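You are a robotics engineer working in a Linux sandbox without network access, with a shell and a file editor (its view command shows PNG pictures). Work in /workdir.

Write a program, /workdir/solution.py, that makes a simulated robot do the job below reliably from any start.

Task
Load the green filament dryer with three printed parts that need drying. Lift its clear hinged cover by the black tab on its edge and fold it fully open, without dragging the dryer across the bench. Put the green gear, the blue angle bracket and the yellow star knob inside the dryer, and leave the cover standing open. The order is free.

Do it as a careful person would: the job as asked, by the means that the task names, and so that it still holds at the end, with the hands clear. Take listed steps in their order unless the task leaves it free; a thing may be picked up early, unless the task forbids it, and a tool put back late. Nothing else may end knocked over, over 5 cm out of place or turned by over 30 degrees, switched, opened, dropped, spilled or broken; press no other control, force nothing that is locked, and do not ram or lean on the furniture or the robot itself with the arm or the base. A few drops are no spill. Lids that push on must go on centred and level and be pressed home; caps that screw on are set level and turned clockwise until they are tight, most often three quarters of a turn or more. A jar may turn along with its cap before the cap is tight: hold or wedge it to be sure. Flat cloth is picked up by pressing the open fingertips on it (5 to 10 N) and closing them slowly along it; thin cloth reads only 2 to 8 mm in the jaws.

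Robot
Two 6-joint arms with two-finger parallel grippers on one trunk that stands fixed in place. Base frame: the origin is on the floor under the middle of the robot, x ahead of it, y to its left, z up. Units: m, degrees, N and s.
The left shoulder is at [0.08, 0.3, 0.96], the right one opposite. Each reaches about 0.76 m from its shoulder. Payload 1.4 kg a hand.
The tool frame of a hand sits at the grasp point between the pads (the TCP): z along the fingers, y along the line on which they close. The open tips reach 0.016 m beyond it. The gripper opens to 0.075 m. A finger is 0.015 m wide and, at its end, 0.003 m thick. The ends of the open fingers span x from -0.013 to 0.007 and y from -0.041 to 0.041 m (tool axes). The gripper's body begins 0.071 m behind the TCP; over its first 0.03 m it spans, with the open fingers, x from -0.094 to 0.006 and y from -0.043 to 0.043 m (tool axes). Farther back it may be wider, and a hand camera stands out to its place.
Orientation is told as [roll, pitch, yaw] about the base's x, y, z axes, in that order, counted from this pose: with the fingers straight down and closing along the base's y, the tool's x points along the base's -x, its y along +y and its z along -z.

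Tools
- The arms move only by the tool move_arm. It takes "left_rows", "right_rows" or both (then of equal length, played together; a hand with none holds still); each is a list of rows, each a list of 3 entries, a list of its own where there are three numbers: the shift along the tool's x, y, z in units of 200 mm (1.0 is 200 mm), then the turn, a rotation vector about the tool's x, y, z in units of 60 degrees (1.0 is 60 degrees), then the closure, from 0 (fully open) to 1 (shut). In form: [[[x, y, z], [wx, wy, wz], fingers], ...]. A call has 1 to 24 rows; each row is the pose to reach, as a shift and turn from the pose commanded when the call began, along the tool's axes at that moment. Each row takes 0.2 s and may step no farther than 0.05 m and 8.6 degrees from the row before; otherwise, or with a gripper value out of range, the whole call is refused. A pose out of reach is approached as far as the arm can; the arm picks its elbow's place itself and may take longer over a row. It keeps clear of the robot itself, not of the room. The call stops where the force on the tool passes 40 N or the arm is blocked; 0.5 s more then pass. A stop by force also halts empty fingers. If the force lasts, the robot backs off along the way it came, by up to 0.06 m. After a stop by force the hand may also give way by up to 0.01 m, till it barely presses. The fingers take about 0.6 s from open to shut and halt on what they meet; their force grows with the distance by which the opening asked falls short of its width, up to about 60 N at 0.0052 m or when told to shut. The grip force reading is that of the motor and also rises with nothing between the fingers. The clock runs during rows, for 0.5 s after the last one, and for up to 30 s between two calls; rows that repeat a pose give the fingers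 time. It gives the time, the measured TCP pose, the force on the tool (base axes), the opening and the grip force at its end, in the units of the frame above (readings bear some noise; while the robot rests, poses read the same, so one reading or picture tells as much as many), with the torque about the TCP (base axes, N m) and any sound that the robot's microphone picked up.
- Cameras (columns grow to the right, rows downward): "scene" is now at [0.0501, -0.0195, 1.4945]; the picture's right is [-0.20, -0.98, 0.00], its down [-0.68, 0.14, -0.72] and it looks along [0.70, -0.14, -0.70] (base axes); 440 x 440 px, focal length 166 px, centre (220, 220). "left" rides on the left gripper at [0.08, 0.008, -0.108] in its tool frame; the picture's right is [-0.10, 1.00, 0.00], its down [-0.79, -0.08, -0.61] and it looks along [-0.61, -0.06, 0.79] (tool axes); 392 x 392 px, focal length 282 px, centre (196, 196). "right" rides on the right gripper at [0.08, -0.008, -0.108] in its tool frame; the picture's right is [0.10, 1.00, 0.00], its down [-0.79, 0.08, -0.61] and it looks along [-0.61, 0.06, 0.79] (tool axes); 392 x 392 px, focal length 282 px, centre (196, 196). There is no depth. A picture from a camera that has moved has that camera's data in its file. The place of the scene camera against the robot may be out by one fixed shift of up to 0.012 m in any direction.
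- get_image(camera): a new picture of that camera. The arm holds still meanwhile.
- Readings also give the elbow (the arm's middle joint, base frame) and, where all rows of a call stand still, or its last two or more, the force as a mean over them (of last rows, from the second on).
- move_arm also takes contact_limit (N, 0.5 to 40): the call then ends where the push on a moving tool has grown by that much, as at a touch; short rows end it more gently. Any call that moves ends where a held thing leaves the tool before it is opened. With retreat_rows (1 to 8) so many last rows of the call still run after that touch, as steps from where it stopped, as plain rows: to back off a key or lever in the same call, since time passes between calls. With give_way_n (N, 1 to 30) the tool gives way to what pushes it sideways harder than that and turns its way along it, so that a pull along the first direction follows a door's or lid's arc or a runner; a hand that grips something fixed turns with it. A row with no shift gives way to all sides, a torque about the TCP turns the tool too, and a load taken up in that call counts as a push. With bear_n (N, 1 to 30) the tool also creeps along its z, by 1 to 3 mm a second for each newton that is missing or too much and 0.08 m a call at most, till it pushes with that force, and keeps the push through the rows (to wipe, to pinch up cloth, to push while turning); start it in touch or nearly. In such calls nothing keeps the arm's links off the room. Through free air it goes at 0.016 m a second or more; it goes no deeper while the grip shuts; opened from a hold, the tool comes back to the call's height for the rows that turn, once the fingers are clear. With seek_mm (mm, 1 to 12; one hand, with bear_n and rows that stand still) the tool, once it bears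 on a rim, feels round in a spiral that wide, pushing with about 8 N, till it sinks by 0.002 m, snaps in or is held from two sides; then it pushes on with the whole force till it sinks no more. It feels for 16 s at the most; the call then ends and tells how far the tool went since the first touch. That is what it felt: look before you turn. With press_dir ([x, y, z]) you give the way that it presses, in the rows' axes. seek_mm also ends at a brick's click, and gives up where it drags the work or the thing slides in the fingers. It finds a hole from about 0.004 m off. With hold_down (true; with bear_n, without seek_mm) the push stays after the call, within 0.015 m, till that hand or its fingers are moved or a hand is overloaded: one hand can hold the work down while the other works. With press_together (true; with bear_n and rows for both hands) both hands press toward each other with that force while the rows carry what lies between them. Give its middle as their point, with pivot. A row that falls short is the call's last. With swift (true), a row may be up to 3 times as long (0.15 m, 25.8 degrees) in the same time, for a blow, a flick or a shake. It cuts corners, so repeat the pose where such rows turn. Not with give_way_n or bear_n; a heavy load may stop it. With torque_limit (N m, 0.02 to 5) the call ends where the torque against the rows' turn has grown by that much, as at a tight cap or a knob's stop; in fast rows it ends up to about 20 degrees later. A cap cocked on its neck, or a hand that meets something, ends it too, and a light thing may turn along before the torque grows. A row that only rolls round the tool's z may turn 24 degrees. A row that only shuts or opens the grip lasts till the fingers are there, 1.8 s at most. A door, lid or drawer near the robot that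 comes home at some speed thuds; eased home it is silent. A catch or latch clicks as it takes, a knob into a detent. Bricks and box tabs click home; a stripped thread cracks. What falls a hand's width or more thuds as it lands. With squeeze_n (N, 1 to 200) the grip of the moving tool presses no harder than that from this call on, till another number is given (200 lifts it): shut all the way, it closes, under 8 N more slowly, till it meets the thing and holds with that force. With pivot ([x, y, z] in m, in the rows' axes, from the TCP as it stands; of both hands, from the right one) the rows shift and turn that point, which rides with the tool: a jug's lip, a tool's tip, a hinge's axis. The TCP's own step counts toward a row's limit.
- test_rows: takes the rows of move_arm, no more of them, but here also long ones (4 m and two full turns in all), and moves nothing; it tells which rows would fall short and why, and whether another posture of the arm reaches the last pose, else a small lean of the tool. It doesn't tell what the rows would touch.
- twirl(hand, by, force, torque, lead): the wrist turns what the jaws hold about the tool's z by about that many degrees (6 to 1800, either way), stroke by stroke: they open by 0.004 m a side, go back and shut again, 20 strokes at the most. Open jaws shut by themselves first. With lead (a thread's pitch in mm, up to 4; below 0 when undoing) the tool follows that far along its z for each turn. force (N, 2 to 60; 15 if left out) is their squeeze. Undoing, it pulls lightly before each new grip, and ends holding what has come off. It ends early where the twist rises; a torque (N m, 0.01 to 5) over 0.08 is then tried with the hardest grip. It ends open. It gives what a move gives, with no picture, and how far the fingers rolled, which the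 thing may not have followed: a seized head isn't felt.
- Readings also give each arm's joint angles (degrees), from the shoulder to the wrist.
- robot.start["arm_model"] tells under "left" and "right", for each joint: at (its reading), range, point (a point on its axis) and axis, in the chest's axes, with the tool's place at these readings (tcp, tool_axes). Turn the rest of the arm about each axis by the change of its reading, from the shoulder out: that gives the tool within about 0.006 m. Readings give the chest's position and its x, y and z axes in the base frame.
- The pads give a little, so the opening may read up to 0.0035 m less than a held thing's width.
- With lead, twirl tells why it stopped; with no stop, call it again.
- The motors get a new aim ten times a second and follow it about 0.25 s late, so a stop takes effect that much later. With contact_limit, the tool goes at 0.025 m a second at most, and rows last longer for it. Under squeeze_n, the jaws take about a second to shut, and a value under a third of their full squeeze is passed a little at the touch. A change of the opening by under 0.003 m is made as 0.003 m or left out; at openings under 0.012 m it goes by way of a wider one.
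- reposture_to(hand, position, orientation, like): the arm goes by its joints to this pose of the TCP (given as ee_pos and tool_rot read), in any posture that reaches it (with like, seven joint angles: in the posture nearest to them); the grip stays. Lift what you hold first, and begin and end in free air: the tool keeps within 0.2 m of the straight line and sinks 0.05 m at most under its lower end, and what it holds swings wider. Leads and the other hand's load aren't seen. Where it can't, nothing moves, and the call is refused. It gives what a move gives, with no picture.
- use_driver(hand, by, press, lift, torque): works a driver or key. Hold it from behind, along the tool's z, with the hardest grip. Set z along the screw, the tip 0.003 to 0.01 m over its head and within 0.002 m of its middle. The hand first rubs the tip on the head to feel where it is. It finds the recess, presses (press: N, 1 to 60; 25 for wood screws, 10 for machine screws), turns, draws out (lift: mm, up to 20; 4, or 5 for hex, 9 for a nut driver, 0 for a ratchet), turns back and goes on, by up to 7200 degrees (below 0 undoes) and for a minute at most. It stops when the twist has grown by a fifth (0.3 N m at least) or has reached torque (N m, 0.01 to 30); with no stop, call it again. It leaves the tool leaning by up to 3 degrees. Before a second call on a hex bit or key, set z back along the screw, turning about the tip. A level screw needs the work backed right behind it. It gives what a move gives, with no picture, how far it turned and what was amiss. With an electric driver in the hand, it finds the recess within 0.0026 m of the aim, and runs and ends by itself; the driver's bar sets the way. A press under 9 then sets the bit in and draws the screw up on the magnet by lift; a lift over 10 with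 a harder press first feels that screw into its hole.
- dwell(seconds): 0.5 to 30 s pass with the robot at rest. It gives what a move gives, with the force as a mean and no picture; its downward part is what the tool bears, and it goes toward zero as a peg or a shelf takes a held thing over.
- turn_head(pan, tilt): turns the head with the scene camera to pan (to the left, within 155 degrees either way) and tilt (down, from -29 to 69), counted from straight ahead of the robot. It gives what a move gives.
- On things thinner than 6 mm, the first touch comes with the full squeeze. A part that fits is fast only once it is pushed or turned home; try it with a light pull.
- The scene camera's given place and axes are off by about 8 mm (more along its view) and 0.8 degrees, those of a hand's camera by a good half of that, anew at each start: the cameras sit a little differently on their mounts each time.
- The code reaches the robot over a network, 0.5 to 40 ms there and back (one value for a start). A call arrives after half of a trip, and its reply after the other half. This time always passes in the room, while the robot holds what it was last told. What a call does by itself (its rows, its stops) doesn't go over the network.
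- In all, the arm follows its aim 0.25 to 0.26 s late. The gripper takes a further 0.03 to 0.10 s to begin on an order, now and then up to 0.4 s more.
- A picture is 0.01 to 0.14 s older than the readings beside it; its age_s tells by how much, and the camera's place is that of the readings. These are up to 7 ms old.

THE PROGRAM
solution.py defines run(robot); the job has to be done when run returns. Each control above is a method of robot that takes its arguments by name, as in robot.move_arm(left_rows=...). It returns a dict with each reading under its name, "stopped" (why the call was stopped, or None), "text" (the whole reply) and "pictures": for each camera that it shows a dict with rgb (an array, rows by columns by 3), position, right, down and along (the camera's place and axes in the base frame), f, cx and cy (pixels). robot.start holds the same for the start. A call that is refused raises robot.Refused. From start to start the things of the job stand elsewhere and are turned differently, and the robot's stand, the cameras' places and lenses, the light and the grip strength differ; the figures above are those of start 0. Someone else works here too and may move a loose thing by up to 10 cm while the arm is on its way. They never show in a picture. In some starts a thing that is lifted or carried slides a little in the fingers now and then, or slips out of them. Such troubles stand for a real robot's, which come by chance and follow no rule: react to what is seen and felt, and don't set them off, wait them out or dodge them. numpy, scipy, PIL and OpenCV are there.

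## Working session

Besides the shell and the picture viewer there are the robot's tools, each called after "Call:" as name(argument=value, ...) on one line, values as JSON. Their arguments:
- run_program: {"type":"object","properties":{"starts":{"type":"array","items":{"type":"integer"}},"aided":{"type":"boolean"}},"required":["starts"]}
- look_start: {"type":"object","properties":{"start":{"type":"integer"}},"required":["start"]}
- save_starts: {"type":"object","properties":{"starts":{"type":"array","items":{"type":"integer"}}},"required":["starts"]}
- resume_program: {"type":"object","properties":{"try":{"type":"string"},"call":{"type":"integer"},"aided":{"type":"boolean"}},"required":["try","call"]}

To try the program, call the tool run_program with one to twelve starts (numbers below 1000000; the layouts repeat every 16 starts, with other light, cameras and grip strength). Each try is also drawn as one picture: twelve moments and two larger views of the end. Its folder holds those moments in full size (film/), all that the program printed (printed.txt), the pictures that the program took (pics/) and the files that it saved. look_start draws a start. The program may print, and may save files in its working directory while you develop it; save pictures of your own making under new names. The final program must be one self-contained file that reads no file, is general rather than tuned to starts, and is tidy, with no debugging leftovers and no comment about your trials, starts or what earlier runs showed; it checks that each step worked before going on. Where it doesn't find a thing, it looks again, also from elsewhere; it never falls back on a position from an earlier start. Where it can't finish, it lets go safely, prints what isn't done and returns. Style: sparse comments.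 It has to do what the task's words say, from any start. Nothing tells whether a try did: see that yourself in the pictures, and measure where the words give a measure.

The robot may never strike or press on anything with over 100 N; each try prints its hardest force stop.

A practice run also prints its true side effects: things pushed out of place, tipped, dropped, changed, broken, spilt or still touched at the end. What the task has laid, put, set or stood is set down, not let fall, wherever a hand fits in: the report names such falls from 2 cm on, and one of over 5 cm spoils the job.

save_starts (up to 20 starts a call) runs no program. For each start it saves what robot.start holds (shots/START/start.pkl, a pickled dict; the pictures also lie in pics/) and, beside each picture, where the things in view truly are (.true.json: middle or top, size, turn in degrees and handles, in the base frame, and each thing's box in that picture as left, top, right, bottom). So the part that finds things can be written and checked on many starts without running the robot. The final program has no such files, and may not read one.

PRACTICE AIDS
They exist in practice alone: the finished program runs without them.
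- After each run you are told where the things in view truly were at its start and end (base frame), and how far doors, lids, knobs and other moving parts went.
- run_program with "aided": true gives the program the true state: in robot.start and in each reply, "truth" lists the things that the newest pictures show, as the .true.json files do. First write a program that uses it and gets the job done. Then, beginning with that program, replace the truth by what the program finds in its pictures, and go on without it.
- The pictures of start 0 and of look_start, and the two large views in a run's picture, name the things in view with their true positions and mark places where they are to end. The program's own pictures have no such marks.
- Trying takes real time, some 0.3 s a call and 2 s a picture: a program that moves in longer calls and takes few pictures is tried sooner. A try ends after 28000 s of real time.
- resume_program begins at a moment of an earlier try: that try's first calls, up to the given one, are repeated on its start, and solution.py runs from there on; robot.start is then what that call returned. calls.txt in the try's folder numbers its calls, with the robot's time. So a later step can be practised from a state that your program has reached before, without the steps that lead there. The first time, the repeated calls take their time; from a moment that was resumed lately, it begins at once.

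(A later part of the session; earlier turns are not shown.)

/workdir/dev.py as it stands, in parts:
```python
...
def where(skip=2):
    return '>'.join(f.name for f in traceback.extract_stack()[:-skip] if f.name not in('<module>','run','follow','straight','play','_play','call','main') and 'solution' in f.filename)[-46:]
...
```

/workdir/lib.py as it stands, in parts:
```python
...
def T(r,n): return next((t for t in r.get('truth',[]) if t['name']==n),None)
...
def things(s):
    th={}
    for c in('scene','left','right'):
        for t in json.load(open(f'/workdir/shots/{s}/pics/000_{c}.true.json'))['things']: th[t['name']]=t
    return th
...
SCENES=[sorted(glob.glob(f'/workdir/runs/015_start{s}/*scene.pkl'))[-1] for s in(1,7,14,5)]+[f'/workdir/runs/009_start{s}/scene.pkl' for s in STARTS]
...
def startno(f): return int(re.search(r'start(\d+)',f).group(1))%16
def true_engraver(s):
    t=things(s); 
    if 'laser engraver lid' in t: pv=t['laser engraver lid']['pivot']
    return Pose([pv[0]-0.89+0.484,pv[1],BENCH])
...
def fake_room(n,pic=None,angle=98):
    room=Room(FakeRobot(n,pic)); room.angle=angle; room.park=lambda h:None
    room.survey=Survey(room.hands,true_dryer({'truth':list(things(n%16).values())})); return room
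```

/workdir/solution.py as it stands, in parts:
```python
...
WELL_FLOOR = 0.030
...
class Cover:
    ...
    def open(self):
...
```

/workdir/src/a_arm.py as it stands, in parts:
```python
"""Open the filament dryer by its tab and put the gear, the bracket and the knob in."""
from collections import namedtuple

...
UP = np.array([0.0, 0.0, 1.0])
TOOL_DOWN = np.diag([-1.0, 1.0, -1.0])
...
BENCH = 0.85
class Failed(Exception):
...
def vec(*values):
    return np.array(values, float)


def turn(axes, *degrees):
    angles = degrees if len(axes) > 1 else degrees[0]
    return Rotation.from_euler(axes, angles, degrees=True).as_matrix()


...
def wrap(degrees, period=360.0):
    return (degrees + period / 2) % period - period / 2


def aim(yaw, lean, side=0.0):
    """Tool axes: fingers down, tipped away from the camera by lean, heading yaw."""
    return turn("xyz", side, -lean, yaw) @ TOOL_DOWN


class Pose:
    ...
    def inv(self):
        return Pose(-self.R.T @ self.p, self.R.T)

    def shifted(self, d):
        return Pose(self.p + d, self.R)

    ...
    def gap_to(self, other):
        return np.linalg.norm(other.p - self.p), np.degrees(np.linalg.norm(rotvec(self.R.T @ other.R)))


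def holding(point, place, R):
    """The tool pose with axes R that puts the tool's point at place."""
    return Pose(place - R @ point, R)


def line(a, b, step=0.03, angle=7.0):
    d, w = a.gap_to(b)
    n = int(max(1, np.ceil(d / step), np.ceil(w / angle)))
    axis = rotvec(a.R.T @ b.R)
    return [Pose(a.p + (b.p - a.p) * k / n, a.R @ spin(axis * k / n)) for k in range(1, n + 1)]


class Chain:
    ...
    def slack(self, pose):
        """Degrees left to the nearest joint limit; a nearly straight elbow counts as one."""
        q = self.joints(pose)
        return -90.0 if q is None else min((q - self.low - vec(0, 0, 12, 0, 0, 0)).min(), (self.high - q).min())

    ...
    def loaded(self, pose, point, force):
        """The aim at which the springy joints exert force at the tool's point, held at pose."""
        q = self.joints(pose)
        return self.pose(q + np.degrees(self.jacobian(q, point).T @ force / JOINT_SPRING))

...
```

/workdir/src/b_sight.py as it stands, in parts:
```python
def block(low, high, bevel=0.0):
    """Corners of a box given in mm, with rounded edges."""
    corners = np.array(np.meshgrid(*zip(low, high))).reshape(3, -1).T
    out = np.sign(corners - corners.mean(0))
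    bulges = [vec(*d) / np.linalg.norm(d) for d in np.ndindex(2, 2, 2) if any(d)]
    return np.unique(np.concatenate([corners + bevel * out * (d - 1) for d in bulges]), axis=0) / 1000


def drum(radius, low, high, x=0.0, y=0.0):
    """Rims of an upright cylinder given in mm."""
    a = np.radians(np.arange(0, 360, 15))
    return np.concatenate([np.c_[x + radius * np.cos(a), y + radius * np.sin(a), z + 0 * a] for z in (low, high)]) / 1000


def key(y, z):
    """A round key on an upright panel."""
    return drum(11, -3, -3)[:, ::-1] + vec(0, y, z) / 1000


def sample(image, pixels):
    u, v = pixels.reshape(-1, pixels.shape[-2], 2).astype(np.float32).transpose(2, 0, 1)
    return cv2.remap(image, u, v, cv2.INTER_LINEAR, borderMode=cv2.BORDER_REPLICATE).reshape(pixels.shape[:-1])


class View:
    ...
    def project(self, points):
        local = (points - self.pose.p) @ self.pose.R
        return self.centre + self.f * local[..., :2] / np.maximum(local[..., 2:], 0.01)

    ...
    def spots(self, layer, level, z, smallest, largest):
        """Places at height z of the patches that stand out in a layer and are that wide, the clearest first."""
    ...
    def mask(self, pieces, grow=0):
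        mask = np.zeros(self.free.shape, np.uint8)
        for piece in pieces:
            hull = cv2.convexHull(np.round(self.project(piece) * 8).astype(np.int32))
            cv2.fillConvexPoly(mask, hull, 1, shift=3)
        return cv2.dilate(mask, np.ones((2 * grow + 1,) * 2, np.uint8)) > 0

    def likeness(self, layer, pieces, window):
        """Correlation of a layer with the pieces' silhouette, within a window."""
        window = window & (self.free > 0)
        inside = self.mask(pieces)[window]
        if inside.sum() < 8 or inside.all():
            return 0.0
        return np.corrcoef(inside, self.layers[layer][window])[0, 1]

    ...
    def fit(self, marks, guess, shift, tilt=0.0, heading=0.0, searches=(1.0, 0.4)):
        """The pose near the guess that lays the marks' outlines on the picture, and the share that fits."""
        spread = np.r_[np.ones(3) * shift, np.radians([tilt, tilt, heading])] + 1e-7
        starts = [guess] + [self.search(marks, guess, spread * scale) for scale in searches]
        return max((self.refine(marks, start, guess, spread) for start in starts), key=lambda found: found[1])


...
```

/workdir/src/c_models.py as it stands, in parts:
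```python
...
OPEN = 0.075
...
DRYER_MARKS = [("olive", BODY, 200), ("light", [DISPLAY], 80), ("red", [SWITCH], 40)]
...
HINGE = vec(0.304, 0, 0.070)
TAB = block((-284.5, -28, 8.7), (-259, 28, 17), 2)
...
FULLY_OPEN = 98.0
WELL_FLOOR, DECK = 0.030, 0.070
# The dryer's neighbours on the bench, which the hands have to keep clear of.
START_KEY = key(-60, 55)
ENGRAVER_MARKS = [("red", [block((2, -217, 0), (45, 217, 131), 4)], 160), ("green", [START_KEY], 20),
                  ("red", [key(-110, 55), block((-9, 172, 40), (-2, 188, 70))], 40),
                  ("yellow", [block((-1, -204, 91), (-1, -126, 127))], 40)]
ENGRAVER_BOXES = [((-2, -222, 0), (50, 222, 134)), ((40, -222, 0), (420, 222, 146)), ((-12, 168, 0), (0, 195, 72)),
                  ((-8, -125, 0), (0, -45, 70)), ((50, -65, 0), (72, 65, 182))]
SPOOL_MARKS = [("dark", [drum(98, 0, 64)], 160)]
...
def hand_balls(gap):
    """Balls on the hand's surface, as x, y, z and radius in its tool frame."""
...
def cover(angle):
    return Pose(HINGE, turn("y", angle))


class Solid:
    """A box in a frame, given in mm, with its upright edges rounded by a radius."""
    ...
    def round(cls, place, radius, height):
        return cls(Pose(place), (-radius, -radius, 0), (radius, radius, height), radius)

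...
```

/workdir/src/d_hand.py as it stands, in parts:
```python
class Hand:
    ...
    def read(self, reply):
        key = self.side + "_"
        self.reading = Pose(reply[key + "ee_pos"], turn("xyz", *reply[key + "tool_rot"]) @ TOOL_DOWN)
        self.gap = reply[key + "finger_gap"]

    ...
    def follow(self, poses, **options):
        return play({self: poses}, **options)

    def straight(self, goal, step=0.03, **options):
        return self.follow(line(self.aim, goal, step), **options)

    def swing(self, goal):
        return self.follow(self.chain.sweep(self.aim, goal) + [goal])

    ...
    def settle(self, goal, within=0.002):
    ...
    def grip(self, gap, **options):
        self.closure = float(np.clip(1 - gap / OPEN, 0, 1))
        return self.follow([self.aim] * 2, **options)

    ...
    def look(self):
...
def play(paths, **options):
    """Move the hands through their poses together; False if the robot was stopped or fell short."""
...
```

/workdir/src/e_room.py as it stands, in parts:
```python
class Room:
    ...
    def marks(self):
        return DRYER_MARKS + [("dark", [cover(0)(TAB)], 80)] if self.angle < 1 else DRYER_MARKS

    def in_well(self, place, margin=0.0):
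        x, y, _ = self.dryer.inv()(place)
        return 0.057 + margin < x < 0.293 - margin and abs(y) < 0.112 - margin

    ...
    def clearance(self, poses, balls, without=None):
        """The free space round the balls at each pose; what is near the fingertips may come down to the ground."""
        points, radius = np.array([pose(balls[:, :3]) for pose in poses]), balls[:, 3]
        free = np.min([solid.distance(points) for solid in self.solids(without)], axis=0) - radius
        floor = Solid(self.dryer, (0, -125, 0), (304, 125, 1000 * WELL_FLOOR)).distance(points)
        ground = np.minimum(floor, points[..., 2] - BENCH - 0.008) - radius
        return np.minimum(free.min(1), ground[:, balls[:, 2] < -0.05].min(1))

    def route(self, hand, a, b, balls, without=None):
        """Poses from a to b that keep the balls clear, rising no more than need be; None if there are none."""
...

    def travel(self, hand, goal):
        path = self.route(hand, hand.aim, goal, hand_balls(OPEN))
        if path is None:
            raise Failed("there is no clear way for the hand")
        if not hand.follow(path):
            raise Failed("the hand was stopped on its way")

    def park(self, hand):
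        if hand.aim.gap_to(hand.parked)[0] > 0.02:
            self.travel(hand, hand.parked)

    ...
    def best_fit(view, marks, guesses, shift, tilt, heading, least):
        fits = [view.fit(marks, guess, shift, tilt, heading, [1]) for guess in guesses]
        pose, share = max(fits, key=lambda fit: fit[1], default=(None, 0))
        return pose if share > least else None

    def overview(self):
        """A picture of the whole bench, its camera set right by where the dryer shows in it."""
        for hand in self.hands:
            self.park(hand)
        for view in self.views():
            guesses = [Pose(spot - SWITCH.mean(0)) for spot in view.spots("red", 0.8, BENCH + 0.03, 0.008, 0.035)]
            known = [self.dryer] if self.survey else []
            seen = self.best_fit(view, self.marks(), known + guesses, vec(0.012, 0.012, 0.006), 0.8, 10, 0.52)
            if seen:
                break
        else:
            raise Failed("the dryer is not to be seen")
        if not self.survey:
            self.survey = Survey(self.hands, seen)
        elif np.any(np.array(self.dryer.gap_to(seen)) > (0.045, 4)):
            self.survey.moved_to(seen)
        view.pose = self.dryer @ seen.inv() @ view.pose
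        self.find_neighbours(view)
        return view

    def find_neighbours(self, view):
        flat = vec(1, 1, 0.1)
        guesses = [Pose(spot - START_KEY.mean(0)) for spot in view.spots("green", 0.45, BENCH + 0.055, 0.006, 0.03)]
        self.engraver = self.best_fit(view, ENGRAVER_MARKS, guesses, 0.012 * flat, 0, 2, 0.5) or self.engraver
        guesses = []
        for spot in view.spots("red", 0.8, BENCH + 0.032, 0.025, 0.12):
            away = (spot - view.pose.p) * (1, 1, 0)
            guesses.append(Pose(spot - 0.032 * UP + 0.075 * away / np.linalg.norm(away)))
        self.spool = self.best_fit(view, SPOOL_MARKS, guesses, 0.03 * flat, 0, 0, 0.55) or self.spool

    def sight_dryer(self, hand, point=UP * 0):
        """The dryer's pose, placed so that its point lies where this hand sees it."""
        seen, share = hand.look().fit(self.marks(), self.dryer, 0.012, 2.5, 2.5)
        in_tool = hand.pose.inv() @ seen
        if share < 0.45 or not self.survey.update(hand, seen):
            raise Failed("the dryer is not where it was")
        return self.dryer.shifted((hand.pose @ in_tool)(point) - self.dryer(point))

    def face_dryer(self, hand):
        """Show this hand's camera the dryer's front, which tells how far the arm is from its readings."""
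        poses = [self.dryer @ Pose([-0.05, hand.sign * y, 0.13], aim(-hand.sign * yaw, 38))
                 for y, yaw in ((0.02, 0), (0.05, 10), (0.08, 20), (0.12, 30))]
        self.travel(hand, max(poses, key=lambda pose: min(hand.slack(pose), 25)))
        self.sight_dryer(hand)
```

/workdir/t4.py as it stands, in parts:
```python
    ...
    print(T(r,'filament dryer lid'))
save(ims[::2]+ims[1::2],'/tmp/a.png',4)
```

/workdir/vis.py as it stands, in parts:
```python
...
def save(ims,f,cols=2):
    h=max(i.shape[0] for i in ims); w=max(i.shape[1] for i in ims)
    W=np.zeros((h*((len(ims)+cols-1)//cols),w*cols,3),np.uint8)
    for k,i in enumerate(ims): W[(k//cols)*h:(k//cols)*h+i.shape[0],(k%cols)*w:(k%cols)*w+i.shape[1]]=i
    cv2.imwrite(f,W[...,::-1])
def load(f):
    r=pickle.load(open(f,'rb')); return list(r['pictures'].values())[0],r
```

```bash
cd /workdir && python3 - <<'E'
s=open('src/e_room.py').read()
a=s.index('    def find_neighbours'); b=s.index('    def sight_dryer')
s=s[:a]+'''    def find_neighbours(self, view):
        flat = vec(1, 1, 0.1)
        guesses = [Pose(spot - mark.mean(0)) for layer, level, mark in (("green", 0.45, START_KEY), ("yellow", 0.9, LABEL))
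                   for spot in view.spots(layer, level, BENCH + mark[:, 2].mean(), 0.006, 0.06)[:3]]
        self.engraver = self.best_fit(view, ENGRAVER_MARKS, guesses, 0.012 * flat, 0, 2, 0.5) or self.engraver
        guesses = [Pose(spot - 0.06 * UP) for spot in view.spots("dark", np.median(view.layers["dark"]) + 0.9, BENCH + 0.06, 0.08, 0.25)]
        for spot in view.spots("red", 0.8, BENCH + 0.03, 0.025, 0.12):
            away = (spot - view.pose.p) * (1, 1, 0)
            guesses.append(Pose(spot - 0.03 * UP + 0.075 * away / np.linalg.norm(away)))
        self.spool = self.best_fit(view, SPOOL_MARKS, guesses, 0.03 * flat, 0, 0, 0.55) or self.spool

'''+s[b:]
s=s.replace("known + guesses, vec(0.012, 0.012, 0.006), 0.8, 10, 0.52)","known + guesses, 0.014, 0.8, 10, 0.52)")
s=s.replace("seen = self.best_fit(view, self.marks(), known","seen = self.best_fit(view, DRYER_MARKS, known")
open('src/e_room.py','w').write(s)
s=open('src/c_models.py').read()
s=s.replace('''START_KEY = key(-60, 55)
''','''START_KEY, LABEL = key(-60, 55), block((-1, -204, 91), (-1, -126, 127))
''').replace('''40),
                  ("yellow", [block((-1, -204, 91), (-1, -126, 127))], 40)]''','''40), ("yellow", [LABEL], 40)]''')
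open('src/c_models.py','w').write(s)
E
cat > src/f_cover.py <<'E'


PINCH = vec(-0.003, 0, 0.008)  # tool point that holds the tab
CORNER = vec(0.004, 0, 0.015)  # lowest corner of a leaning hand's fingertips
TIP = vec(0, 0, 0.016)
TAB_SIDE, TAB_FACE = vec(-0.277, 0, 0.015), vec(-0.274, 0, 0.0087)
TAB_WIDTH = 0.056
MOST_LAG = 0.102  # an arm that trails its aim by more is stopped as blocked


class Cover:
    """Opens the cover: one hand holds the dryer down while the other works the tab."""

    def __init__(self, room):
        self.room, self.dryer = room, room.dryer
        top = room.dryer(cover(FULLY_OPEN)(TAB_FACE))
        self.puller, self.holder = sorted(room.hands, key=lambda hand: np.linalg.norm(top - hand.chain.base))
        self.bearing = None

    def angle_of(self, place, on_cover):
        """The cover's angle at which its point comes nearest to a place."""
        x, _, z = self.dryer.inv()(place) - HINGE
        return np.degrees(np.arctan2(z, -x) - np.arctan2(on_cover[2], -on_cover[0]))

    def on_tab(self, angle):
        lean = np.interp(angle, [0, 15, 30, 60, 82], [42, 45, 60, 88, 106])
        return holding(PINCH, self.dryer(cover(angle)(TAB_SIDE)), self.dryer.R @ aim(0, lean))

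    def behind_tab(self, angle, distance=0.0):
        """Shut fingertips before the tab's underside, pointing away from the shoulder for the longest reach."""
        place = self.dryer(cover(angle)(TAB_FACE - distance * UP))
        x, y, _ = place - self.puller.chain.base
        return holding(TIP, place, aim(np.degrees(np.arctan2(y, x)), np.interp(angle, [50, 82], [80, 104])))

    def pressing(self, force):
        way = self.dryer.R @ vec(0.4, -0.1 * self.holder.sign, -1)
        aims = (self.holder.chain.loaded(self.bearing, CORNER, f * way) for f in np.arange(force, 0, -0.5))
        return next(pose for pose in aims if self.bearing.gap_to(pose)[0] < MOST_LAG)

    def pulling(self, rest, force):
        """Pull up, and the more toward the robot, where the arm is stiffer, the harder the pull."""
        for back in np.arange(0.45, 0.9, 0.05):
            pose = self.puller.chain.loaded(rest, PINCH, self.dryer.R @ vec(-back, 0.1 * self.puller.sign, 1) * force)
            if rest.gap_to(pose)[0] < MOST_LAG:
                return pose
        return None

    def hold_down(self):
        hand, room = self.holder, self.room
        spot = vec(0.016, hand.sign * 0.100, DECK)
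        R = aim(-hand.sign * 15, 41, -hand.sign * 14)
        room.face_dryer(hand)
        hand.swing(room.dryer @ holding(CORNER, spot + vec(-0.04, 0, 0.045), R))
        dryer = room.sight_dryer(hand, spot)
        hand.closure = 1.0
        hand.swing(dryer @ holding(CORNER, spot + 0.03 * UP, R))
        hand.settle(dryer @ holding(CORNER, spot + 0.012 * UP, R), 0.004)
        hand.shift(dryer @ holding(CORNER, spot - 0.004 * UP, R), 0.005)
        self.bearing = hand.aim
        hand.straight(self.pressing(4), 0.006)
        if abs(dryer.inv()(hand.pose(CORNER))[2] - DECK) > 0.012:
            raise Failed("the holding hand missed the dryer's top")

    def take_tab(self):
        hand, room, tab = self.puller, self.room, cover(0)(TAB_SIDE)
        room.face_dryer(hand)
        self.dryer = room.dryer
        hand.swing(self.on_tab(0).shifted(self.dryer.R @ vec(-0.030, 0, 0.018)))
        for away in (vec(-0.012, 0, 0.007), vec(0, 0, 0)):
            self.dryer = room.sight_dryer(hand, tab)
            hand.settle(self.on_tab(0).shifted(self.dryer.R @ away))
        hand.grip(0, squeeze_n=45)
        if not self.has_tab():
            raise Failed("the fingers missed the tab")
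        self.dryer = self.dryer.shifted(hand.pose(PINCH) - self.dryer(tab))

    def has_tab(self):
        return abs(self.puller.gap - TAB_WIDTH) < 0.005

    def track(self):
        self.room.angle = max(self.angle_of(self.puller.pose(PINCH), TAB_SIDE), 0)

    def unlatch(self):
        """Pull and press ever harder until the catch lets go."""
        hand, rest = self.puller, self.puller.aim
        for force in range(8, 40, 2):
            pull, press = self.pulling(rest, force), self.pressing(force - 2)
            if pull is None or not play({hand: line(hand.aim, pull, 0.01), self.holder: line(self.holder.aim, press, 0.015)}):
                break
            if not self.has_tab():
                raise Failed("the tab slipped from the fingers")
            if self.angle_of(hand.pose(PINCH), TAB_SIDE) > 3.2:
                return self.track()
        raise Failed("the cover's catch did not let go")

    def swing_up(self):
        hand = self.puller
        arc = [self.on_tab(angle) for angle in np.arange(self.room.angle + 2, FULLY_OPEN - 1, 2)]
        arc = list(takewhile(lambda pose: hand.slack(pose) > 4, arc))
        play({hand: line(hand.aim, arc[0], 0.015), self.holder: line(self.holder.aim, self.pressing(8), 0.015)}, squeeze_n=25)
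        hand.follow(arc[1:])
        self.track()
        if not self.has_tab() or self.room.angle < 75:
            raise Failed("the cover did not come up")

    def stays_short(self):
        """Let go of the tab, and feel whether it is still there or the cover has leaned back on its stop."""
        self.puller.grip(OPEN)
        if self.room.angle < FULLY_OPEN - 3:
            self.room.robot.dwell(seconds=1)
            self.puller.grip(0, squeeze_n=10)
            if self.has_tab():
                self.puller.grip(OPEN)
                return True
        return False

    def fold_back(self):
        """Push the tab on, to just short of the stop, with the shut fingertips."""
        hand, angle = self.puller, self.room.angle
        hand.straight(self.behind_tab(angle, 0.03), 0.015)
        hand.grip(0)
        hand.settle(self.behind_tab(angle, 0.01), 0.003)
        arc = [self.behind_tab(a) for a in np.arange(angle, FULLY_OPEN - 1, 1.0)]
        hand.follow(list(takewhile(lambda pose: hand.slack(pose) > -4, arc)) or [hand.aim])

    def withdraw(self):
        """Ease off any push or pull, open the fingers and back both hands away."""
        for hand in (self.puller, self.holder):
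            if hand.aim.gap_to(hand.pose)[0] > 0.015:
                hand.straight(hand.pose, 0.012)
            if hand is self.puller and hand.gap > 0.03:
                hand.grip(OPEN)
            if hand.aim.p[0] > 0.3:
                back = vec(-0.055, 0, 0.012 if hand.aim.p[2] > BENCH + 0.2 else 0.045)
                hand.straight(hand.aim.shifted(0.01 * UP), 0.01)
                hand.straight(hand.aim.shifted(self.dryer.R @ back), 0.015)
            hand.closure = 0.0

    def lift(self):
        self.hold_down()
        self.take_tab()
        self.unlatch()
        self.swing_up()
        if self.stays_short():
            self.fold_back()

    def push(self):
        """Finish a cover that has stuck part of the way up."""
        self.hold_down()
        self.room.angle = max(self.room.angle - 6, 45)
        self.room.travel(self.puller, self.behind_tab(self.room.angle, 0.06))
        self.fold_back()


def cover_state(room, view):
    for state, angle, shift, least in (("open", FULLY_OPEN, 0.012, 0.75), ("shut", 0.0, 0.004, 0.55)):
        if view.fit([("dark", [TAB], 80)], room.dryer @ cover(angle), shift, 0.5, 0.5, [1])[1] > least:
            room.angle = angle
            return state
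    return "ajar" if room.angle > 30 else "shut"


def open_cover(room):
    """Returns a view of the bench with the cover standing open."""
    trouble = "it does not stay open"
    for attempt in range(5):
        view = room.overview()
        state = cover_state(room, view)
        if state == "open":
            return view
        if attempt < 4:
            job = Cover(room)
            try:
                job.lift() if state == "shut" else job.push()
            except Failed as reason:
                trouble = reason
            job.withdraw()
    raise Failed(f"the cover is not open: {trouble}")
E
sed -i 's/^from collections import namedtuple/from collections import namedtuple\nfrom itertools import product, takewhile/' src/a_arm.py
cat > t3.py <<'E'
from lib import *
import time
for f in SCENES:
    p,r=load(f); s=startno(f); room=fake_room(s,p,0 if '009' in f else 98); t0=time.time()
    v=room.overview(); th=things(s); E=true_engraver(s)
    o=f"{f[14:26]} eng {((room.engraver.p-E.p)*1000).round() if room.engraver else None} spool {((room.spool.p-th['filament spool']['centre'])[:2]*1000).round() if room.spool else None}"
    sh=[round(float(v.fit([("dark", [TAB], 80)], room.dryer @ cover(a), sp, 0.5, 0.5, [1])[1]),2) for a,sp in((98,.012),(0,.004))]
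    print(o,sh,'t %.1f'%(time.time()-t0),[[((q-(th.get(n) or T(r,n))['centre'])[:2]*1000).round().astype(int).tolist() for q in v.spots(pt.layer,pt.level,BENCH+0.01,0.4*pt.width,1.7*pt.width)] for pt,n in zip(room.parts,('plastic gear','plastic bracket','yellow knob'))])
E
python3 t3.py
```

```text
015_start1/p eng [-1. -3. -0.] spool [-3. -2.] [1.0, 0.02] t 4.5 [[[-3, 1]], [[-4, -1]], [[-29, -840], [-3, -2]]]
015_start7/p eng [-4.  2. -0.] spool None [1.0, 0.38] t 4.5 [[[-3, 5]], [[1, -2]], [[-73, -896], [2, 0]]]
015_start14/ eng [0. 0. 0.] spool [-0.  2.] [1.0, 0.36] t 4.2 [[[-3, 2]], [[-3, 5]], [[22, -850], [-3, 3]]]
015_start5/p eng [ 1. -8. -0.] spool [-2.  2.] [0.99, 0.03] t 3.9 [[[-2, -1]], [[-5, 2]], [[0, 1]]]
009_start0/s eng [ 4.  0. -0.] spool [-8.  4.] [0.28, 1.0] t 4.4 [[[0, 0]], [[-7, 4]], [[9, -848], [-8, 3]]]
009_start1/s eng [-2.  4. -0.] spool [-3. -3.] [0.35, 1.0] t 3.4 [[[-2, 2]], [[-5, -2]], [[-28, -833], [-5, 2]]]
009_start3/s eng [-3.  2. -0.] spool [-2. -2.] [0.34, 1.0] t 2.9 [[[-3, 3]], [[-1, -4]], [[-6, -847], [-2, 0]]]
009_start4/s eng [-1.  2. -0.] spool [-4.  0.] [0.36, 0.99] t 3.7 [[[-2, 2]], [[-2, 3]], [[-38, -910], [-1, 2]]]
009_start6/s eng [-2.  3. -1.] spool [-2. -0.] [0.34, 1.0] t 3.4 [[[-3, 3]], [[-3, -2]], [[-3, 2]]]
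009_start7/s eng [-4.  3. -0.] spool None [0.33, 0.88] t 4.3 [[[-3, 5]], [[1, -2]], [[-74, -896], [1, 0]]]
009_start9/s eng [ 3. -6.  0.] spool [-3. -5.] [0.34, 0.98] t 3.1 [[[-2, 0]], [[0, 3]], [[151, -847], [-3, -3]]]
009_start10/ eng [ 0.  2. -0.] spool [-5. -1.] [0.35, 0.98] t 3.3 [[[-2, 1]], [[2, 3]], [[49, -886], [-3, 1]]]
009_start13/ eng [-0.  3. -0.] spool [-4. -2.] [0.34, 1.0] t 3.2 [[[-1, 2]], [[-5, -4]], [[-5, 0]]]
009_start14/ eng [-0.  0.  0.] spool [0. 2.] [0.35, 0.88] t 3.4 [[[-3, 2]], [[-3, 4]], [[21, -849], [-4, 3]]]
```

```bash
cd /workdir && python3 - <<'E'
from lib import *
p,r=load(SCENES[1]); room=fake_room(7,p,98); v=room.overview(); L=v.layers['dark']; m=np.median(L)
print(v.spots("dark", m+0.9, BENCH + 0.06, 0.01, 0.5),v.spots("red", 0.8, BENCH + 0.03, 0.005, 0.2), m, L[370,40])
g=lambda x:np.uint8(x*255)[...,None].repeat(3,2)
save([p['rgb'],g(L>m+0.9),g(v.layers['red']>0.8)],'/tmp/a.png',3)
E
```

```text
[array([ 0.4113, -0.1639,  0.91  ]), array([ 0.607 , -0.4417,  0.91  ]), array([0.2672, 0.3852, 0.91  ]), array([ 0.89  , -0.4855,  0.91  ]), array([ 0.8387, -0.3095,  0.91  ]), array([0.4167, 0.1882, 0.91  ])] [array([ 0.7122, -0.3611,  0.88  ]), array([ 0.8888, -0.3964,  0.88  ]), array([ 0.6752, -0.5897,  0.88  ]), array([ 0.8881, -0.5739,  0.88  ]), array([ 0.4903, -0.2468,  0.88  ]), array([0.4204, 0.1073, 0.88  ])] -11.764734 -11.015728
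```

View /tmp/a.png

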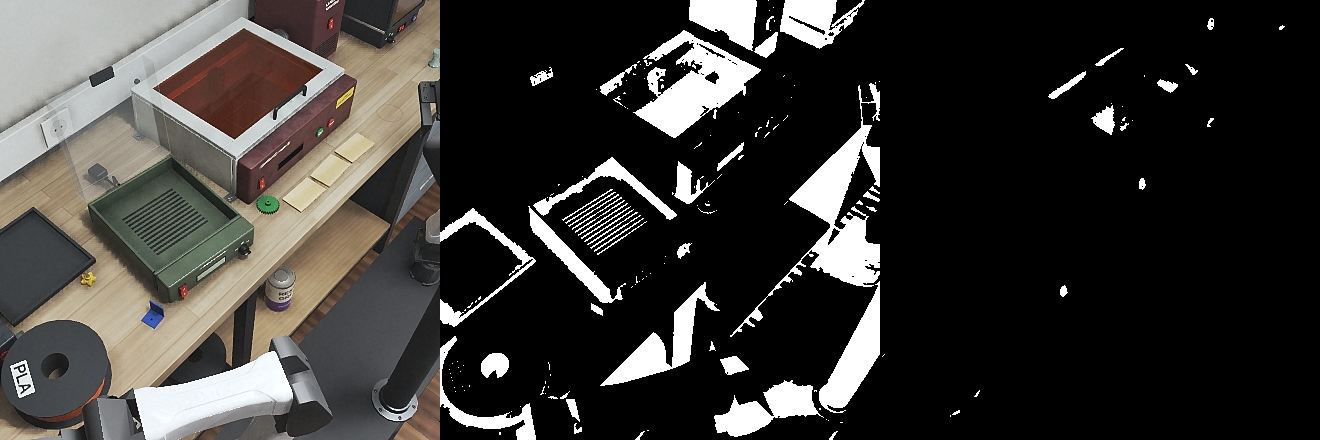

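```bash
cd /workdir && python3 - <<'E'
s=open('src/e_room.py').read()
a=s.index('        guesses = [Pose(spot - 0.06 * UP)'); b=s.index('        self.spool = self.best_fit')
s=s[:a]+'''        places = np.array(list(product(np.arange(0.3, 0.8, 0.012), np.arange(-0.8, 0.8, 0.012), [BENCH])))
        inner, outer = (sample(view.layers["dark"], view.project(places[:, None] + drum(r, 64, 64))) for r in (88, 110))
        guesses = [Pose(places[np.clip(inner - outer, -0.5, 0.7).mean(1).argmax()])]
'''+s[b:]
s=s.replace("guesses, 0.03 * flat, 0, 0, 0.55)","guesses, 0.012 * flat, 0, 0, 0.5)")
open('src/e_room.py','w').write(s)
E
cat > src/g_load.py <<'E'


NIP = vec(0, 0, 0.011)  # tool point that holds a part
TIP_CORNERS = vec([0.007, 0, 0.016], [-0.007, 0, 0.016])
SIGHT_LINE = vec([0.022, 0, -0.024, 0], [0.04, 0, -0.05, 0.002], [0.06, 0, -0.08, 0.004])
HOVER = 0.05
CARRY = DECK + 0.025  # of a carried part's foot above the bench

# The hand's pose at the part, its opening, and its pose when it sets the part down.
Plan = namedtuple("Plan", "hand grip pick opening place")


def heading_to(hand, place):
    x, y, _ = place - hand.chain.base
    return np.degrees(np.arctan2(y, x))


def roominess(clearance, slack):
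    """A score that grows with free space and with distance from the joint limits; -inf where either lacks."""
    score = np.minimum(clearance, 0.024) / 0.005 + np.minimum(slack, 20) / 15
    return np.where((clearance > 0.003) & (slack > 5), score, -np.inf)


class Loader:
    """Finds one part and puts it into the dryer's well."""

    def __init__(self, room, part):
        self.room, self.part = room, part
        self.hand = None
        self.missed = []

    def spots(self, view):
        """Places on the bench or the dryer where the view shows the part's colour in about its size."""
        room, part, eye = self.room, self.part, view.pose.p
        middle = 0.3 * part.lies[0].height
        places = []
        for spot in view.spots(part.layer, part.level, BENCH + middle, 0.35 * part.width, 1.8 * part.width):
            deck, floor, bench = (eye + (spot - eye) * (BENCH + z + middle - eye[2]) / (spot - eye)[2] - middle * UP
                                  for z in (DECK, WELL_FLOOR, 0))
            if Solid(room.dryer, *DRYER_BOXES[0]).distance(deck - 0.01 * UP) < -0.004:
                places.append(deck)
            elif room.in_well(floor):
                places.append(floor)
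            elif not room.engraver or Solid(room.engraver, (0, -225, 0), (450, 225, 99)).distance(bench) > 0:
                places.append(bench)
        return sorted(places, key=lambda place: np.linalg.norm(place - room.dryer(vec(0.1, 0, 0))))

    def window(self, view, place):
        return view.mask([place + block((-32, -32, 0), (32, 32, 30))], 6)

    def match(self, view, lie, guess, shift, heading):
        """Fit the part near a guess; gives how alike picture and fit are, the lie and the pose."""
        layer = self.part.layer
        pose, _ = view.fit([(layer, lie.pieces, 140)], guess, shift, 0, heading, [1])
        pieces = [pose(piece) for piece in lie.pieces]
        inside = view.layers[layer][view.mask(pieces) & (view.free > 0)]
        coloured = len(inside) > 50 and np.percentile(inside, 70) > 0.8 * self.part.level
        return view.likeness(layer, pieces, self.window(view, pose.p)) * coloured, lie, pose

    def recognise(self, view):
        """Try the part's lies and headings on each spot of its colour; True if one fits."""
        part, found = self.part, []
        for place in self.spots(view)[:3]:
            window = self.window(view, place)
            for rank, lie in enumerate(part.lies):
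                guesses = [Pose(place, turn("z", yaw)) for yaw in range(0, lie.period, 20)]
                guesses.sort(key=lambda pose: -view.likeness(part.layer, [pose(p) for p in lie.pieces], window))
                for guess in guesses[:5 if rank == 0 else 3]:
                    alike, lie, pose = self.match(view, lie, guess, vec(0.006, 0.006, 0.002), 15)
                    found.append((alike - 0.02 * (rank > 0), lie, pose))
        alike, lie, pose = max(found, key=lambda item: item[0], default=(0, None, None))
        if alike > 0.7:
            part.lie, part.pose = lie, pose
        return alike > 0.7

    def vantage(self, hand, place):
        """A pose from which the hand's camera looks down on a place, or None."""
        poses, costs = [], []
        for swing, lean, distance in product((0, -30, 30), (10, 20, 30, 40, 50), (0.11, 0.14)):
            poses.append(holding(vec(0, 0, distance), place, aim(heading_to(hand, place) + swing, lean)))
            costs.append(lean / 20 + abs(swing) / 40 + 20 * distance)
        slack = np.array([hand.chain.slack(pose) for pose in poses])
        scores = roominess(self.room.clearance(poses, hand_balls(OPEN)) - 0.015, slack) - costs
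        return poses[scores.argmax()] if np.isfinite(scores.max()) else None

    def take_up(self, hand):
        for other in self.room.hands:
            if other is not hand:
                self.room.park(other)
        self.hand, hand.closure = hand, 0.0

    def inspect(self, place):
        """Look down on a place, and once more if the part shows off to one side."""
        for _ in range(2):
            hands = sorted(self.room.hands, key=lambda hand: np.linalg.norm(place - hand.chain.base) - 0.15 * (hand is self.hand))
            hand, pose = next(((hand, pose) for hand in hands if (pose := self.vantage(hand, place))), (None, None))
            if not hand:
                return False
            self.take_up(hand)
            self.room.travel(hand, pose)
            view = hand.look()
            found = self.recognise(view)
            near = [self.part.pose.p] if found else self.spots(view)
            if not near or np.linalg.norm(near[0] - place) < 0.03:
                break
            place = near[0]
        return found

    def places(self):
        """Where to look: where the part last was, where the overview shows it, then all round the dryer."""
        if self.part.pose:
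            yield self.part.pose.p
        self.part.pose = None
        yield from self.spots(self.room.overview())[:3]
        for x, y in ((0.16, 0), (0, 0.2), (0.17, 0.2), (0, 0.33), (-0.06, 0), (0, -0.2), (0.15, -0.17), (0, -0.33)):
            yield self.room.dryer(vec(x, y, 0))

    def find(self):
        if not any(self.inspect(place) for place in self.places()):
            raise Failed("it is nowhere to be seen")

    def grasp(self, grip, R):
        pose = holding(NIP, self.part.pose(grip.point), R)
        return pose.shifted(UP * max(self.part.pose.p[2] + grip.floor - pose(TIP_CORNERS)[:, 2].min(), 0))

    def raised(self, pose, foot):
        return pose.shifted(UP * max(BENCH + CARRY - foot, 0.03))

    def picks(self, hand):
        """Ways to grasp the part with their scores, the best first."""
        part, found = self.part, []
        heading = heading_to(hand, part.pose.p)
        for grip in part.lie.grips:
            if grip.heading is None:
                yaws = np.arange(-180, 180, 12)
            else:
                yaws = part.pose.yaw() + grip.heading + vec(-90, 90)
            turns = list(product(heading + wrap(yaws - heading), range(0, 51, 5)))
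            poses = [self.grasp(grip, aim(yaw, lean)) for yaw, lean in turns]
            slack = np.array([min(hand.chain.slack(p), hand.chain.slack(self.raised(p, part.pose.p[2]))) for p in poses])
            opening = min(grip.width + 0.026, OPEN)
            scores = roominess(self.room.clearance(poses, np.r_[hand_balls(opening), SIGHT_LINE], part), slack)
            scores -= [abs(yaw - heading) / 90 + abs(lean - 15) / 15 for yaw, lean in turns]
            scores -= grip.cost + 2 * sum(grip is missed for missed in self.missed)
            found += [(score, Plan(hand, grip, pose, opening, None)) for score, pose in zip(scores, poses) if score > -np.inf]
        return sorted(found, key=lambda item: -item[0])

    def load_balls(self, pick):
        corners = (pick.inv() @ self.part.pose)(self.part.lie.corners[::3])
        return np.c_[corners, np.zeros(len(corners))]

    def setting_down(self, plan):
        """The best place in the well for a part held as planned, and its score."""
        room, part, hand = self.room, self.part, plan.hand
        held = Pose(part.pose.p).inv() @ plan.pick
        poses, costs = [], []
        for x, y in product((0.115, 0.145, 0.175, 0.205, 0.235), (0.06, 0.03, 0, -0.03, -0.06)):
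            spot = room.dryer(vec(x, y, WELL_FLOOR))
            straight = heading_to(hand, spot) - (held.R @ TOOL_DOWN)[:, 1] @ vec(0, 0, 0) - Pose(spot, held.R @ TOOL_DOWN).yaw()
            for swing in (0, -25, 25, -50, 50):
                poses.append(Pose(spot, turn("z", straight + swing)) @ held)
                costs.append(abs(swing) / 90 + abs(x - 0.15) / 0.06 + abs(y - 0.06 * hand.sign) / 0.1)
        slack = np.array([min(hand.chain.slack(p), hand.chain.slack(self.raised(p, BENCH + WELL_FLOOR))) for p in poses])
        balls = np.r_[hand_balls(plan.opening), self.load_balls(plan.pick)]
        scores = roominess(room.clearance(poses, balls, part) - 0.002, slack) - costs
        return scores.max(), poses[scores.argmax()]

    def plan(self):
        for hand in sorted(self.room.hands, key=lambda hand: hand is not self.hand):
            best, most, leans = None, -np.inf, set()
            for score, plan in self.picks(hand):
                lean = (id(plan.grip), round(plan.pick.R[2, 2], 3))
                if lean not in leans and score + 6.2 > most:
                    leans.add(lean)
                    more, place = self.setting_down(plan)
                    if score + more > most:
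                        best, most = plan._replace(place=place), score + more
            if best:
                return best
        raise Failed("no hand can take it where it lies")

    def follow_part(self, plan):
        """Look at the part again and give the grasp that goes with it; fails if it has been moved."""
        part, before = self.part, self.part.pose
        alike, _, pose = self.match(plan.hand.look(), part.lie, before, vec(0.005, 0.005, 0.002), 4)
        if alike < 0.65 or np.linalg.norm(pose.p - before.p) > 0.016:
            raise Failed("it was moved")
        part.pose = pose
        yaw = 0 if plan.grip.heading is None else pose.yaw() - before.yaw()
        return plan._replace(pick=self.grasp(plan.grip, turn("z", yaw) @ plan.pick.R))

    def pick(self, plan):
        hand, room = plan.hand, self.room
        self.take_up(hand)
        hand.closure = 1 - plan.opening / OPEN
        room.travel(hand, plan.pick.shifted(HOVER * UP), plan.opening)
        plan = self.follow_part(plan)
        for height in (0.018, 0.0):
            if not hand.settle(plan.pick.shifted(height * UP), 0.0025 if height else 0.0015):
                raise Failed("the hand was stopped above it")
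            plan = self.follow_part(plan)
        hand.settle(plan.pick, 0.003)
        hand.grip(0, squeeze_n=25)
        if not max(plan.grip.width - 0.005, 0.0018) < hand.gap < plan.grip.width + 0.005:
            self.missed.append(plan.grip)
            raise Failed("the fingers missed it")
        return plan

    def carry(self, plan):
        hand, room, part = plan.hand, self.room, self.part
        balls = np.r_[hand_balls(plan.opening), self.load_balls(plan.pick)]
        lifted, over = self.raised(plan.pick, part.pose.p[2]), self.raised(plan.place, BENCH + WELL_FLOOR)
        path = room.route(hand, lifted, over, balls, part)
        if not path:
            raise Failed("there is no clear way into the dryer")
        for leg in (line(hand.aim, lifted, 0.015), path, line(over, plan.place.shifted(0.014 * UP), 0.015)):
            if not hand.follow(leg) or hand.gap < 0.0018:
                raise Failed("it slipped from the fingers")

    def set_down(self, plan):
        hand, part = plan.hand, self.part
        hand.settle(plan.place.shifted(0.010 * UP), 0.004)
        hand.shift(plan.place.shifted(-0.005 * UP), 0.004)
        part.pose = hand.pose @ plan.pick.inv() @ part.pose
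        part.pose = Pose([*part.pose.p[:2], BENCH + WELL_FLOOR], turn("z", part.pose.yaw()))
        hand.straight(hand.aim.shifted(0.003 * UP))
        self.release(plan)

    def release(self, plan):
        hand = plan.hand
        hand.grip(plan.opening)
        hand.straight(hand.aim.shifted(HOVER * UP), 0.012)

    def stow(self):
        trouble = None
        for _ in range(7):
            plan = None
            try:
                self.find()
                if self.room.in_well(self.part.pose.p):
                    return
                plan = self.plan()
                plan = self.pick(plan)
                self.carry(plan)
                self.set_down(plan)
            except Failed as reason:
                trouble = reason
                if plan:
                    self.release(plan)
        raise Failed(f"the {self.part.name} is not in the dryer: {trouble}")
E
python3 - <<'E'
s=open('/workdir/src/g_load.py').read()
s=s.replace("heading_to(hand, spot) - (held.R @ TOOL_DOWN)[:, 1] @ vec(0, 0, 0) - Pose","heading_to(hand, spot) - Pose")
open('/workdir/src/g_load.py','w').write(s)
s=open('/workdir/src/e_room.py').read()
s=s.replace('''    def travel(self, hand, goal):
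        path = self.route(hand, hand.aim, goal, hand_balls(OPEN))''','''    def travel(self, hand, goal, gap=OPEN):
        path = self.route(hand, hand.aim, goal, hand_balls(gap))''')
open('/workdir/src/e_room.py','w').write(s)
E
python3 t3.py | cut -c1-90 | head -8
cat > t7.py <<'E'
from lib import *
import time
NAMES=('plastic gear','plastic bracket','yellow knob')
def setup(s):
    room=fake_room(s); th=things(s); room.engraver=true_engraver(s); room.spool=Pose([*th['filament spool']['centre'][:2],BENCH])
    if s==7: th['plastic bracket']={'centre':[0.433,0.187],'yaw':-171}
    for p,n in zip(room.parts,NAMES): p.pose=Pose([*th[n]['centre'][:2],BENCH],turn('z',th[n]['yaw']-90*(n==NAMES[1])))
    return room
def yl(P):
    M=P.R@TOOL_DOWN; return round(Pose(P.p,M).yaw()),round(np.degrees(np.arcsin(M[2,0])))
if __name__=='__main__':
  for s in range(16):
    room=setup(s); o=f'{s:2d}'; t0=time.time()
    for p in room.parts:
        L=Loader(room,p); L.hand=min(room.hands,key=lambda h:np.linalg.norm(p.pose.p-h.chain.base)); v=L.vantage(L.hand,p.pose.p)
        try: pl=L.plan()
        except Failed: o+=' | NONE'; continue
        c=room.clearance([pl.pick],hand_balls(pl.opening),p)[0]; c2=room.clearance([pl.place],np.r_[hand_balls(pl.opening),L.load_balls(pl.pick)],p)[0]
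        r=room.route(pl.hand,L.raised(pl.pick,BENCH),L.raised(pl.place,BENCH+WELL_FLOOR),np.r_[hand_balls(pl.opening),L.load_balls(pl.pick)],p)
        p.pose=pl.place@pl.pick.inv()@p.pose
        o+=f" | {pl.hand.side[0]} v{yl(v)[1] if v else None} w{pl.grip.width*1000:.0f} {yl(pl.pick)} c{c*1000:.0f} >{(room.dryer.inv()(p.pose.p)[:2]*1000).round().astype(int)} c{c2*1000:.0f} {len(r) if r else None}"
    print(o,'%.0fs'%(time.time()-t0))
E
python3 t7.py
```

```text
015_start1/p eng [-1. -3. -0.] spool [-2. -2.] [1.0, 0.02] t 3.3 [[[-3, 1]], [[-4, -1]], [
015_start7/p eng [-4.  2. -0.] spool None [1.0, 0.38] t 2.7 [[[-3, 5]], [[1, -2]], [[-73, 
015_start14/ eng [0. 0. 0.] spool None [1.0, 0.36] t 2.5 [[[-3, 2]], [[-3, 5]], [[22, -850
015_start5/p eng [ 1. -8. -0.] spool [-2.  2.] [0.99, 0.03] t 2.3 [[[-2, -1]], [[-5, 2]], 
009_start0/s eng [ 4.  0. -0.] spool [-7.  4.] [0.28, 1.0] t 2.5 [[[0, 0]], [[-7, 4]], [[9
009_start1/s eng [-2.  4. -0.] spool [-3. -3.] [0.35, 1.0] t 2.8 [[[-2, 2]], [[-5, -2]], [
009_start3/s eng [-3.  2. -0.] spool [-2. -1.] [0.34, 1.0] t 2.3 [[[-3, 3]], [[-1, -4]], [
009_start4/s eng [-1.  2. -0.] spool [-3.  1.] [0.36, 0.99] t 3.0 [[[-2, 2]], [[-2, 3]], [
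 0 | r v10 w16 (24, 30) c44 >[115 -30] c25 10 | l v20 w4 (10, 30) c8 >[115  30] c23 7 | l v20 w14 (-24, 40) c26 >[175  60] c9 6 4s
 1 | r v20 w16 (-12, 45) c7 >[145 -30] c5 15 | l v20 w4 (-86, 25) c12 >[145  60] c29 12 | l v20 w14 (-24, 35) c13 >[205  60] c13 6 2s
 2 | r v20 w16 (84, 30) c17 >[145 -30] c23 None | l v10 w36 (-5, 45) c17 >[145  60] c21 13 | NONE 4s
 3 | r v20 w16 (0, 45) c19 >[235   0] c20 None | l v20 w36 (-47, 50) c4 >[145  60] c16 8 | l v20 w14 (-24, 40) c22 >[115   0] c10 8 3s
 4 | r v20 w16 (0, 40) c17 >[235   0] c29 16 | l v10 w4 (-2, 30) c38 >[145  30] c27 10 | l v20 w14 (0, 35) c47 >[115 -30] c17 11 3s
 5 | r v30 w16 (0, 45) c9 >[175  60] c18 None | l v10 w4 (9, 30) c17 >[115   0] c28 9 | l v20 w14 (-12, 30) c44 >[115  60] c9 7 3s
 6 | r v10 w16 (12, 30) c41 >[145 -30] c23 9 | l v10 w4 (-23, 30) c55 >[145  60] c27 9 | l v30 w14 (-36, 40) c19 >[205  30] c5 7 3s
 7 | r v30 w16 (0, 45) c6 >[145 -30] c8 13 | l v20 w4 (9, 30) c3 >[115  60] c23 7 | NONE 3s
 8 | r v30 w16 (12, 50) c7 >[175  60] c15 None | l v10 w4 (-24, 25) c26 >[115  60] c22 9 | l v30 w14 (-24, 35) c24 >[115 -30] c19 9 2s
 9 | r v10 w16 (24, 30) c34 >[115 -60] c11 9 | l v10 w4 (-22, 30) c22 >[145  30] c27 10 | l v10 w14 (-60, 40) c21 >[175 -30] c14 11 5s
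10 | r v20 w16 (72, 30) c19 >[115 -30] c25 None | l v10 w4 (-37, 35) c3 >[145  30] c16 9 | l v20 w14 (-12, 45) c22 >[205  60] c6 8 3s
11 | r v10 w16 (12, 25) c46 >[115 -30] c31 10 | l v10 w4 (-68, 35) c48 >[145  60] c23 11 | NONE 5s
12 | r v10 w16 (0, 45) c19 >[235   0] c22 None | l v10 w4 (39, 30) c51 >[145  30] c27 12 | l v20 w14 (-24, 35) c19 >[115 -30] c18 9 3s
13 | r v20 w16 (84, 30) c21 >[115 -30] c26 None | l v10 w4 (-20, 20) c49 >[145  60] c27 8 | l v20 w14 (-12, 35) c34 >[205   0] c25 8 3s
14 | l v10 w16 (-48, 25) c32 >[115  30] c30 10 | l v10 w4 (61, 30) c44 >[115 -60] c27 14 | l v20 w14 (-24, 35) c14 >[175  60] c15 6 6s
15 | r v20 w16 (72, 30) c9 >[115 -30] c25 None | l v10 w4 (-29, 30) c17 >[145  60] c27 8 | NONE 4s
```

```bash
cd /workdir && cat > t8.py <<'E'
from t7 import *
for s in (2,7,11,15):
    room=setup(s); room.parts[0].pose=room.parts[1].pose=None; p=room.parts[2]; L=Loader(room,p); h=room.hands[0]
    pk=L.picks(h); print(s,len(pk),[(round(a,1),yl(b.pick),round(L.setting_down(b)[0],1)) for a,b in pk[:5]])
    for lean in (10,20,30,40,50):
        P=L.grasp(p.lie.grips[0],aim(heading_to(h,p.pose.p),lean)); q=[]
        for x,y in((0.115,0.06),(0.175,0.06),(0.235,0.06),(0.175,0)):
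            sp=room.dryer(vec(x,y,WELL_FLOOR+0.017)); Q=holding(NIP,sp,aim(heading_to(h,sp),lean)); q.append((round(h.chain.slack(Q)),round(h.chain.slack(Q.shifted(0.065*UP))),round(room.clearance([Q],hand_balls(0.04),p)[0]*1000)))
        print('   ',lean,round(h.chain.slack(P)),round(h.chain.slack(L.raised(P,BENCH))),round(room.clearance([P],hand_balls(0.04),p)[0]*1000),q)
E
python3 t8.py
```

```text
2 112 [(np.float64(5.8), (-12, 20), np.float64(-inf)), (np.float64(5.7), (0, 20), np.float64(-inf)), (np.float64(5.6), (-24, 20), np.float64(-inf)), (np.float64(5.5), (12, 20), np.float64(-inf)), (np.float64(5.5), (-12, 15), np.float64(-inf))]
    10 24 -90 50 [(-90, -90, 19), (-90, -90, 19), (-90, -90, -12), (-90, -90, 48)]
    20 43 22 46 [(19, -90, 16), (-90, -90, 16), (-90, -90, 5), (-90, -90, 48)]
    30 61 41 41 [(45, 30, 12), (16, -90, 12), (-90, -90, 12), (-90, -90, 24)]
    40 66 58 35 [(63, 52, 2), (43, 29, 0), (9, -90, -1), (27, 4, -1)]
    50 54 67 10 [(71, 69, -10), (61, 51, -21), (40, 26, -26), (49, 38, -26)]
7 29 [(np.float64(4.8), (-12, 35), np.float64(3.9)), (np.float64(4.7), (0, 35), np.float64(3.9)), (np.float64(4.6), (12, 35), np.float64(3.9)), (np.float64(4.4), (-12, 40), np.float64(2.6)), (np.float64(4.4), (0, 40), np.float64(2.6))]
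    10 -90 -90 56 [(-90, -90, 19), (-90, -90, 19), (-90, -90, -10), (-90, -90, 48)]
    20 -5 -90 56 [(13, -90, 16), (-90, -90, 16), (-90, -90, 5), (-90, -90, 46)]
    30 36 7 45 [(42, 26, 13), (1, -90, 13), (-90, -90, 14), (-90, -90, 23)]
    40 56 39 35 [(61, 49, 5), (38, 21, -1), (-90, -90, 2), (26, 1, -1)]
    50 72 59 10 [(74, 66, -5), (57, 47, -26), (31, 14, -16), (49, 37, -26)]
11 41 [(np.float64(2.2), (-48, 40), np.float64(3.1)), (np.float64(2.1), (-48, 45), np.float64(2.7)), (np.float64(2.1), (-36, 40), np.float64(3.1)), (np.float64(1.9), (-24, 35), np.float64(3.4)), (np.float64(1.9), (-24, 40), np.float64(3.1))]
    10 27 0 -2 [(-90, -90, 20), (-90, -90, 19), (-90, -90, -12), (-90, -90, 48)]
    20 45 24 3 [(2, -90, 16), (-90, -90, 16), (-90, -90, 5), (-90, -90, 48)]
    30 62 42 8 [(38, 20, 12), (-90, -90, 12), (-90, -90, 12), (-90, -90, 24)]
    40 63 59 11 [(58, 46, 2), (36, 19, 0), (-90, -90, -1), (15, -90, -1)]
    50 51 64 10 [(73, 64, -9), (55, 45, -19), (31, 15, -25), (42, 30, -26)]
15 38 [(np.float64(2.2), (-48, 40), np.float64(3.2)), (np.float64(2.1), (-48, 45), np.float64(4.2)), (np.float64(2.0), (-36, 40), np.float64(3.2)), (np.float64(1.9), (-24, 35), np.float64(3.6)), (np.float64(1.9), (-24, 40), np.float64(3.2))]
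    10 25 -90 0 [(-90, -90, 19), (-90, -90, 19), (-90, -90, -11), (-90, -90, 48)]
    20 44 22 4 [(25, -90, 16), (-90, -90, 16), (-90, -90, 6), (-90, -90, 47)]
    30 61 41 6 [(49, 34, 12), (21, -90, 12), (-90, -90, 13), (-90, -90, 23)]
    40 66 58 8 [(66, 55, 1), (46, 33, -1), (14, -90, -1), (33, 15, -1)]
    50 53 66 10 [(69, 71, -10), (64, 54, -26), (42, 29, -26), (53, 43, -26)]
```

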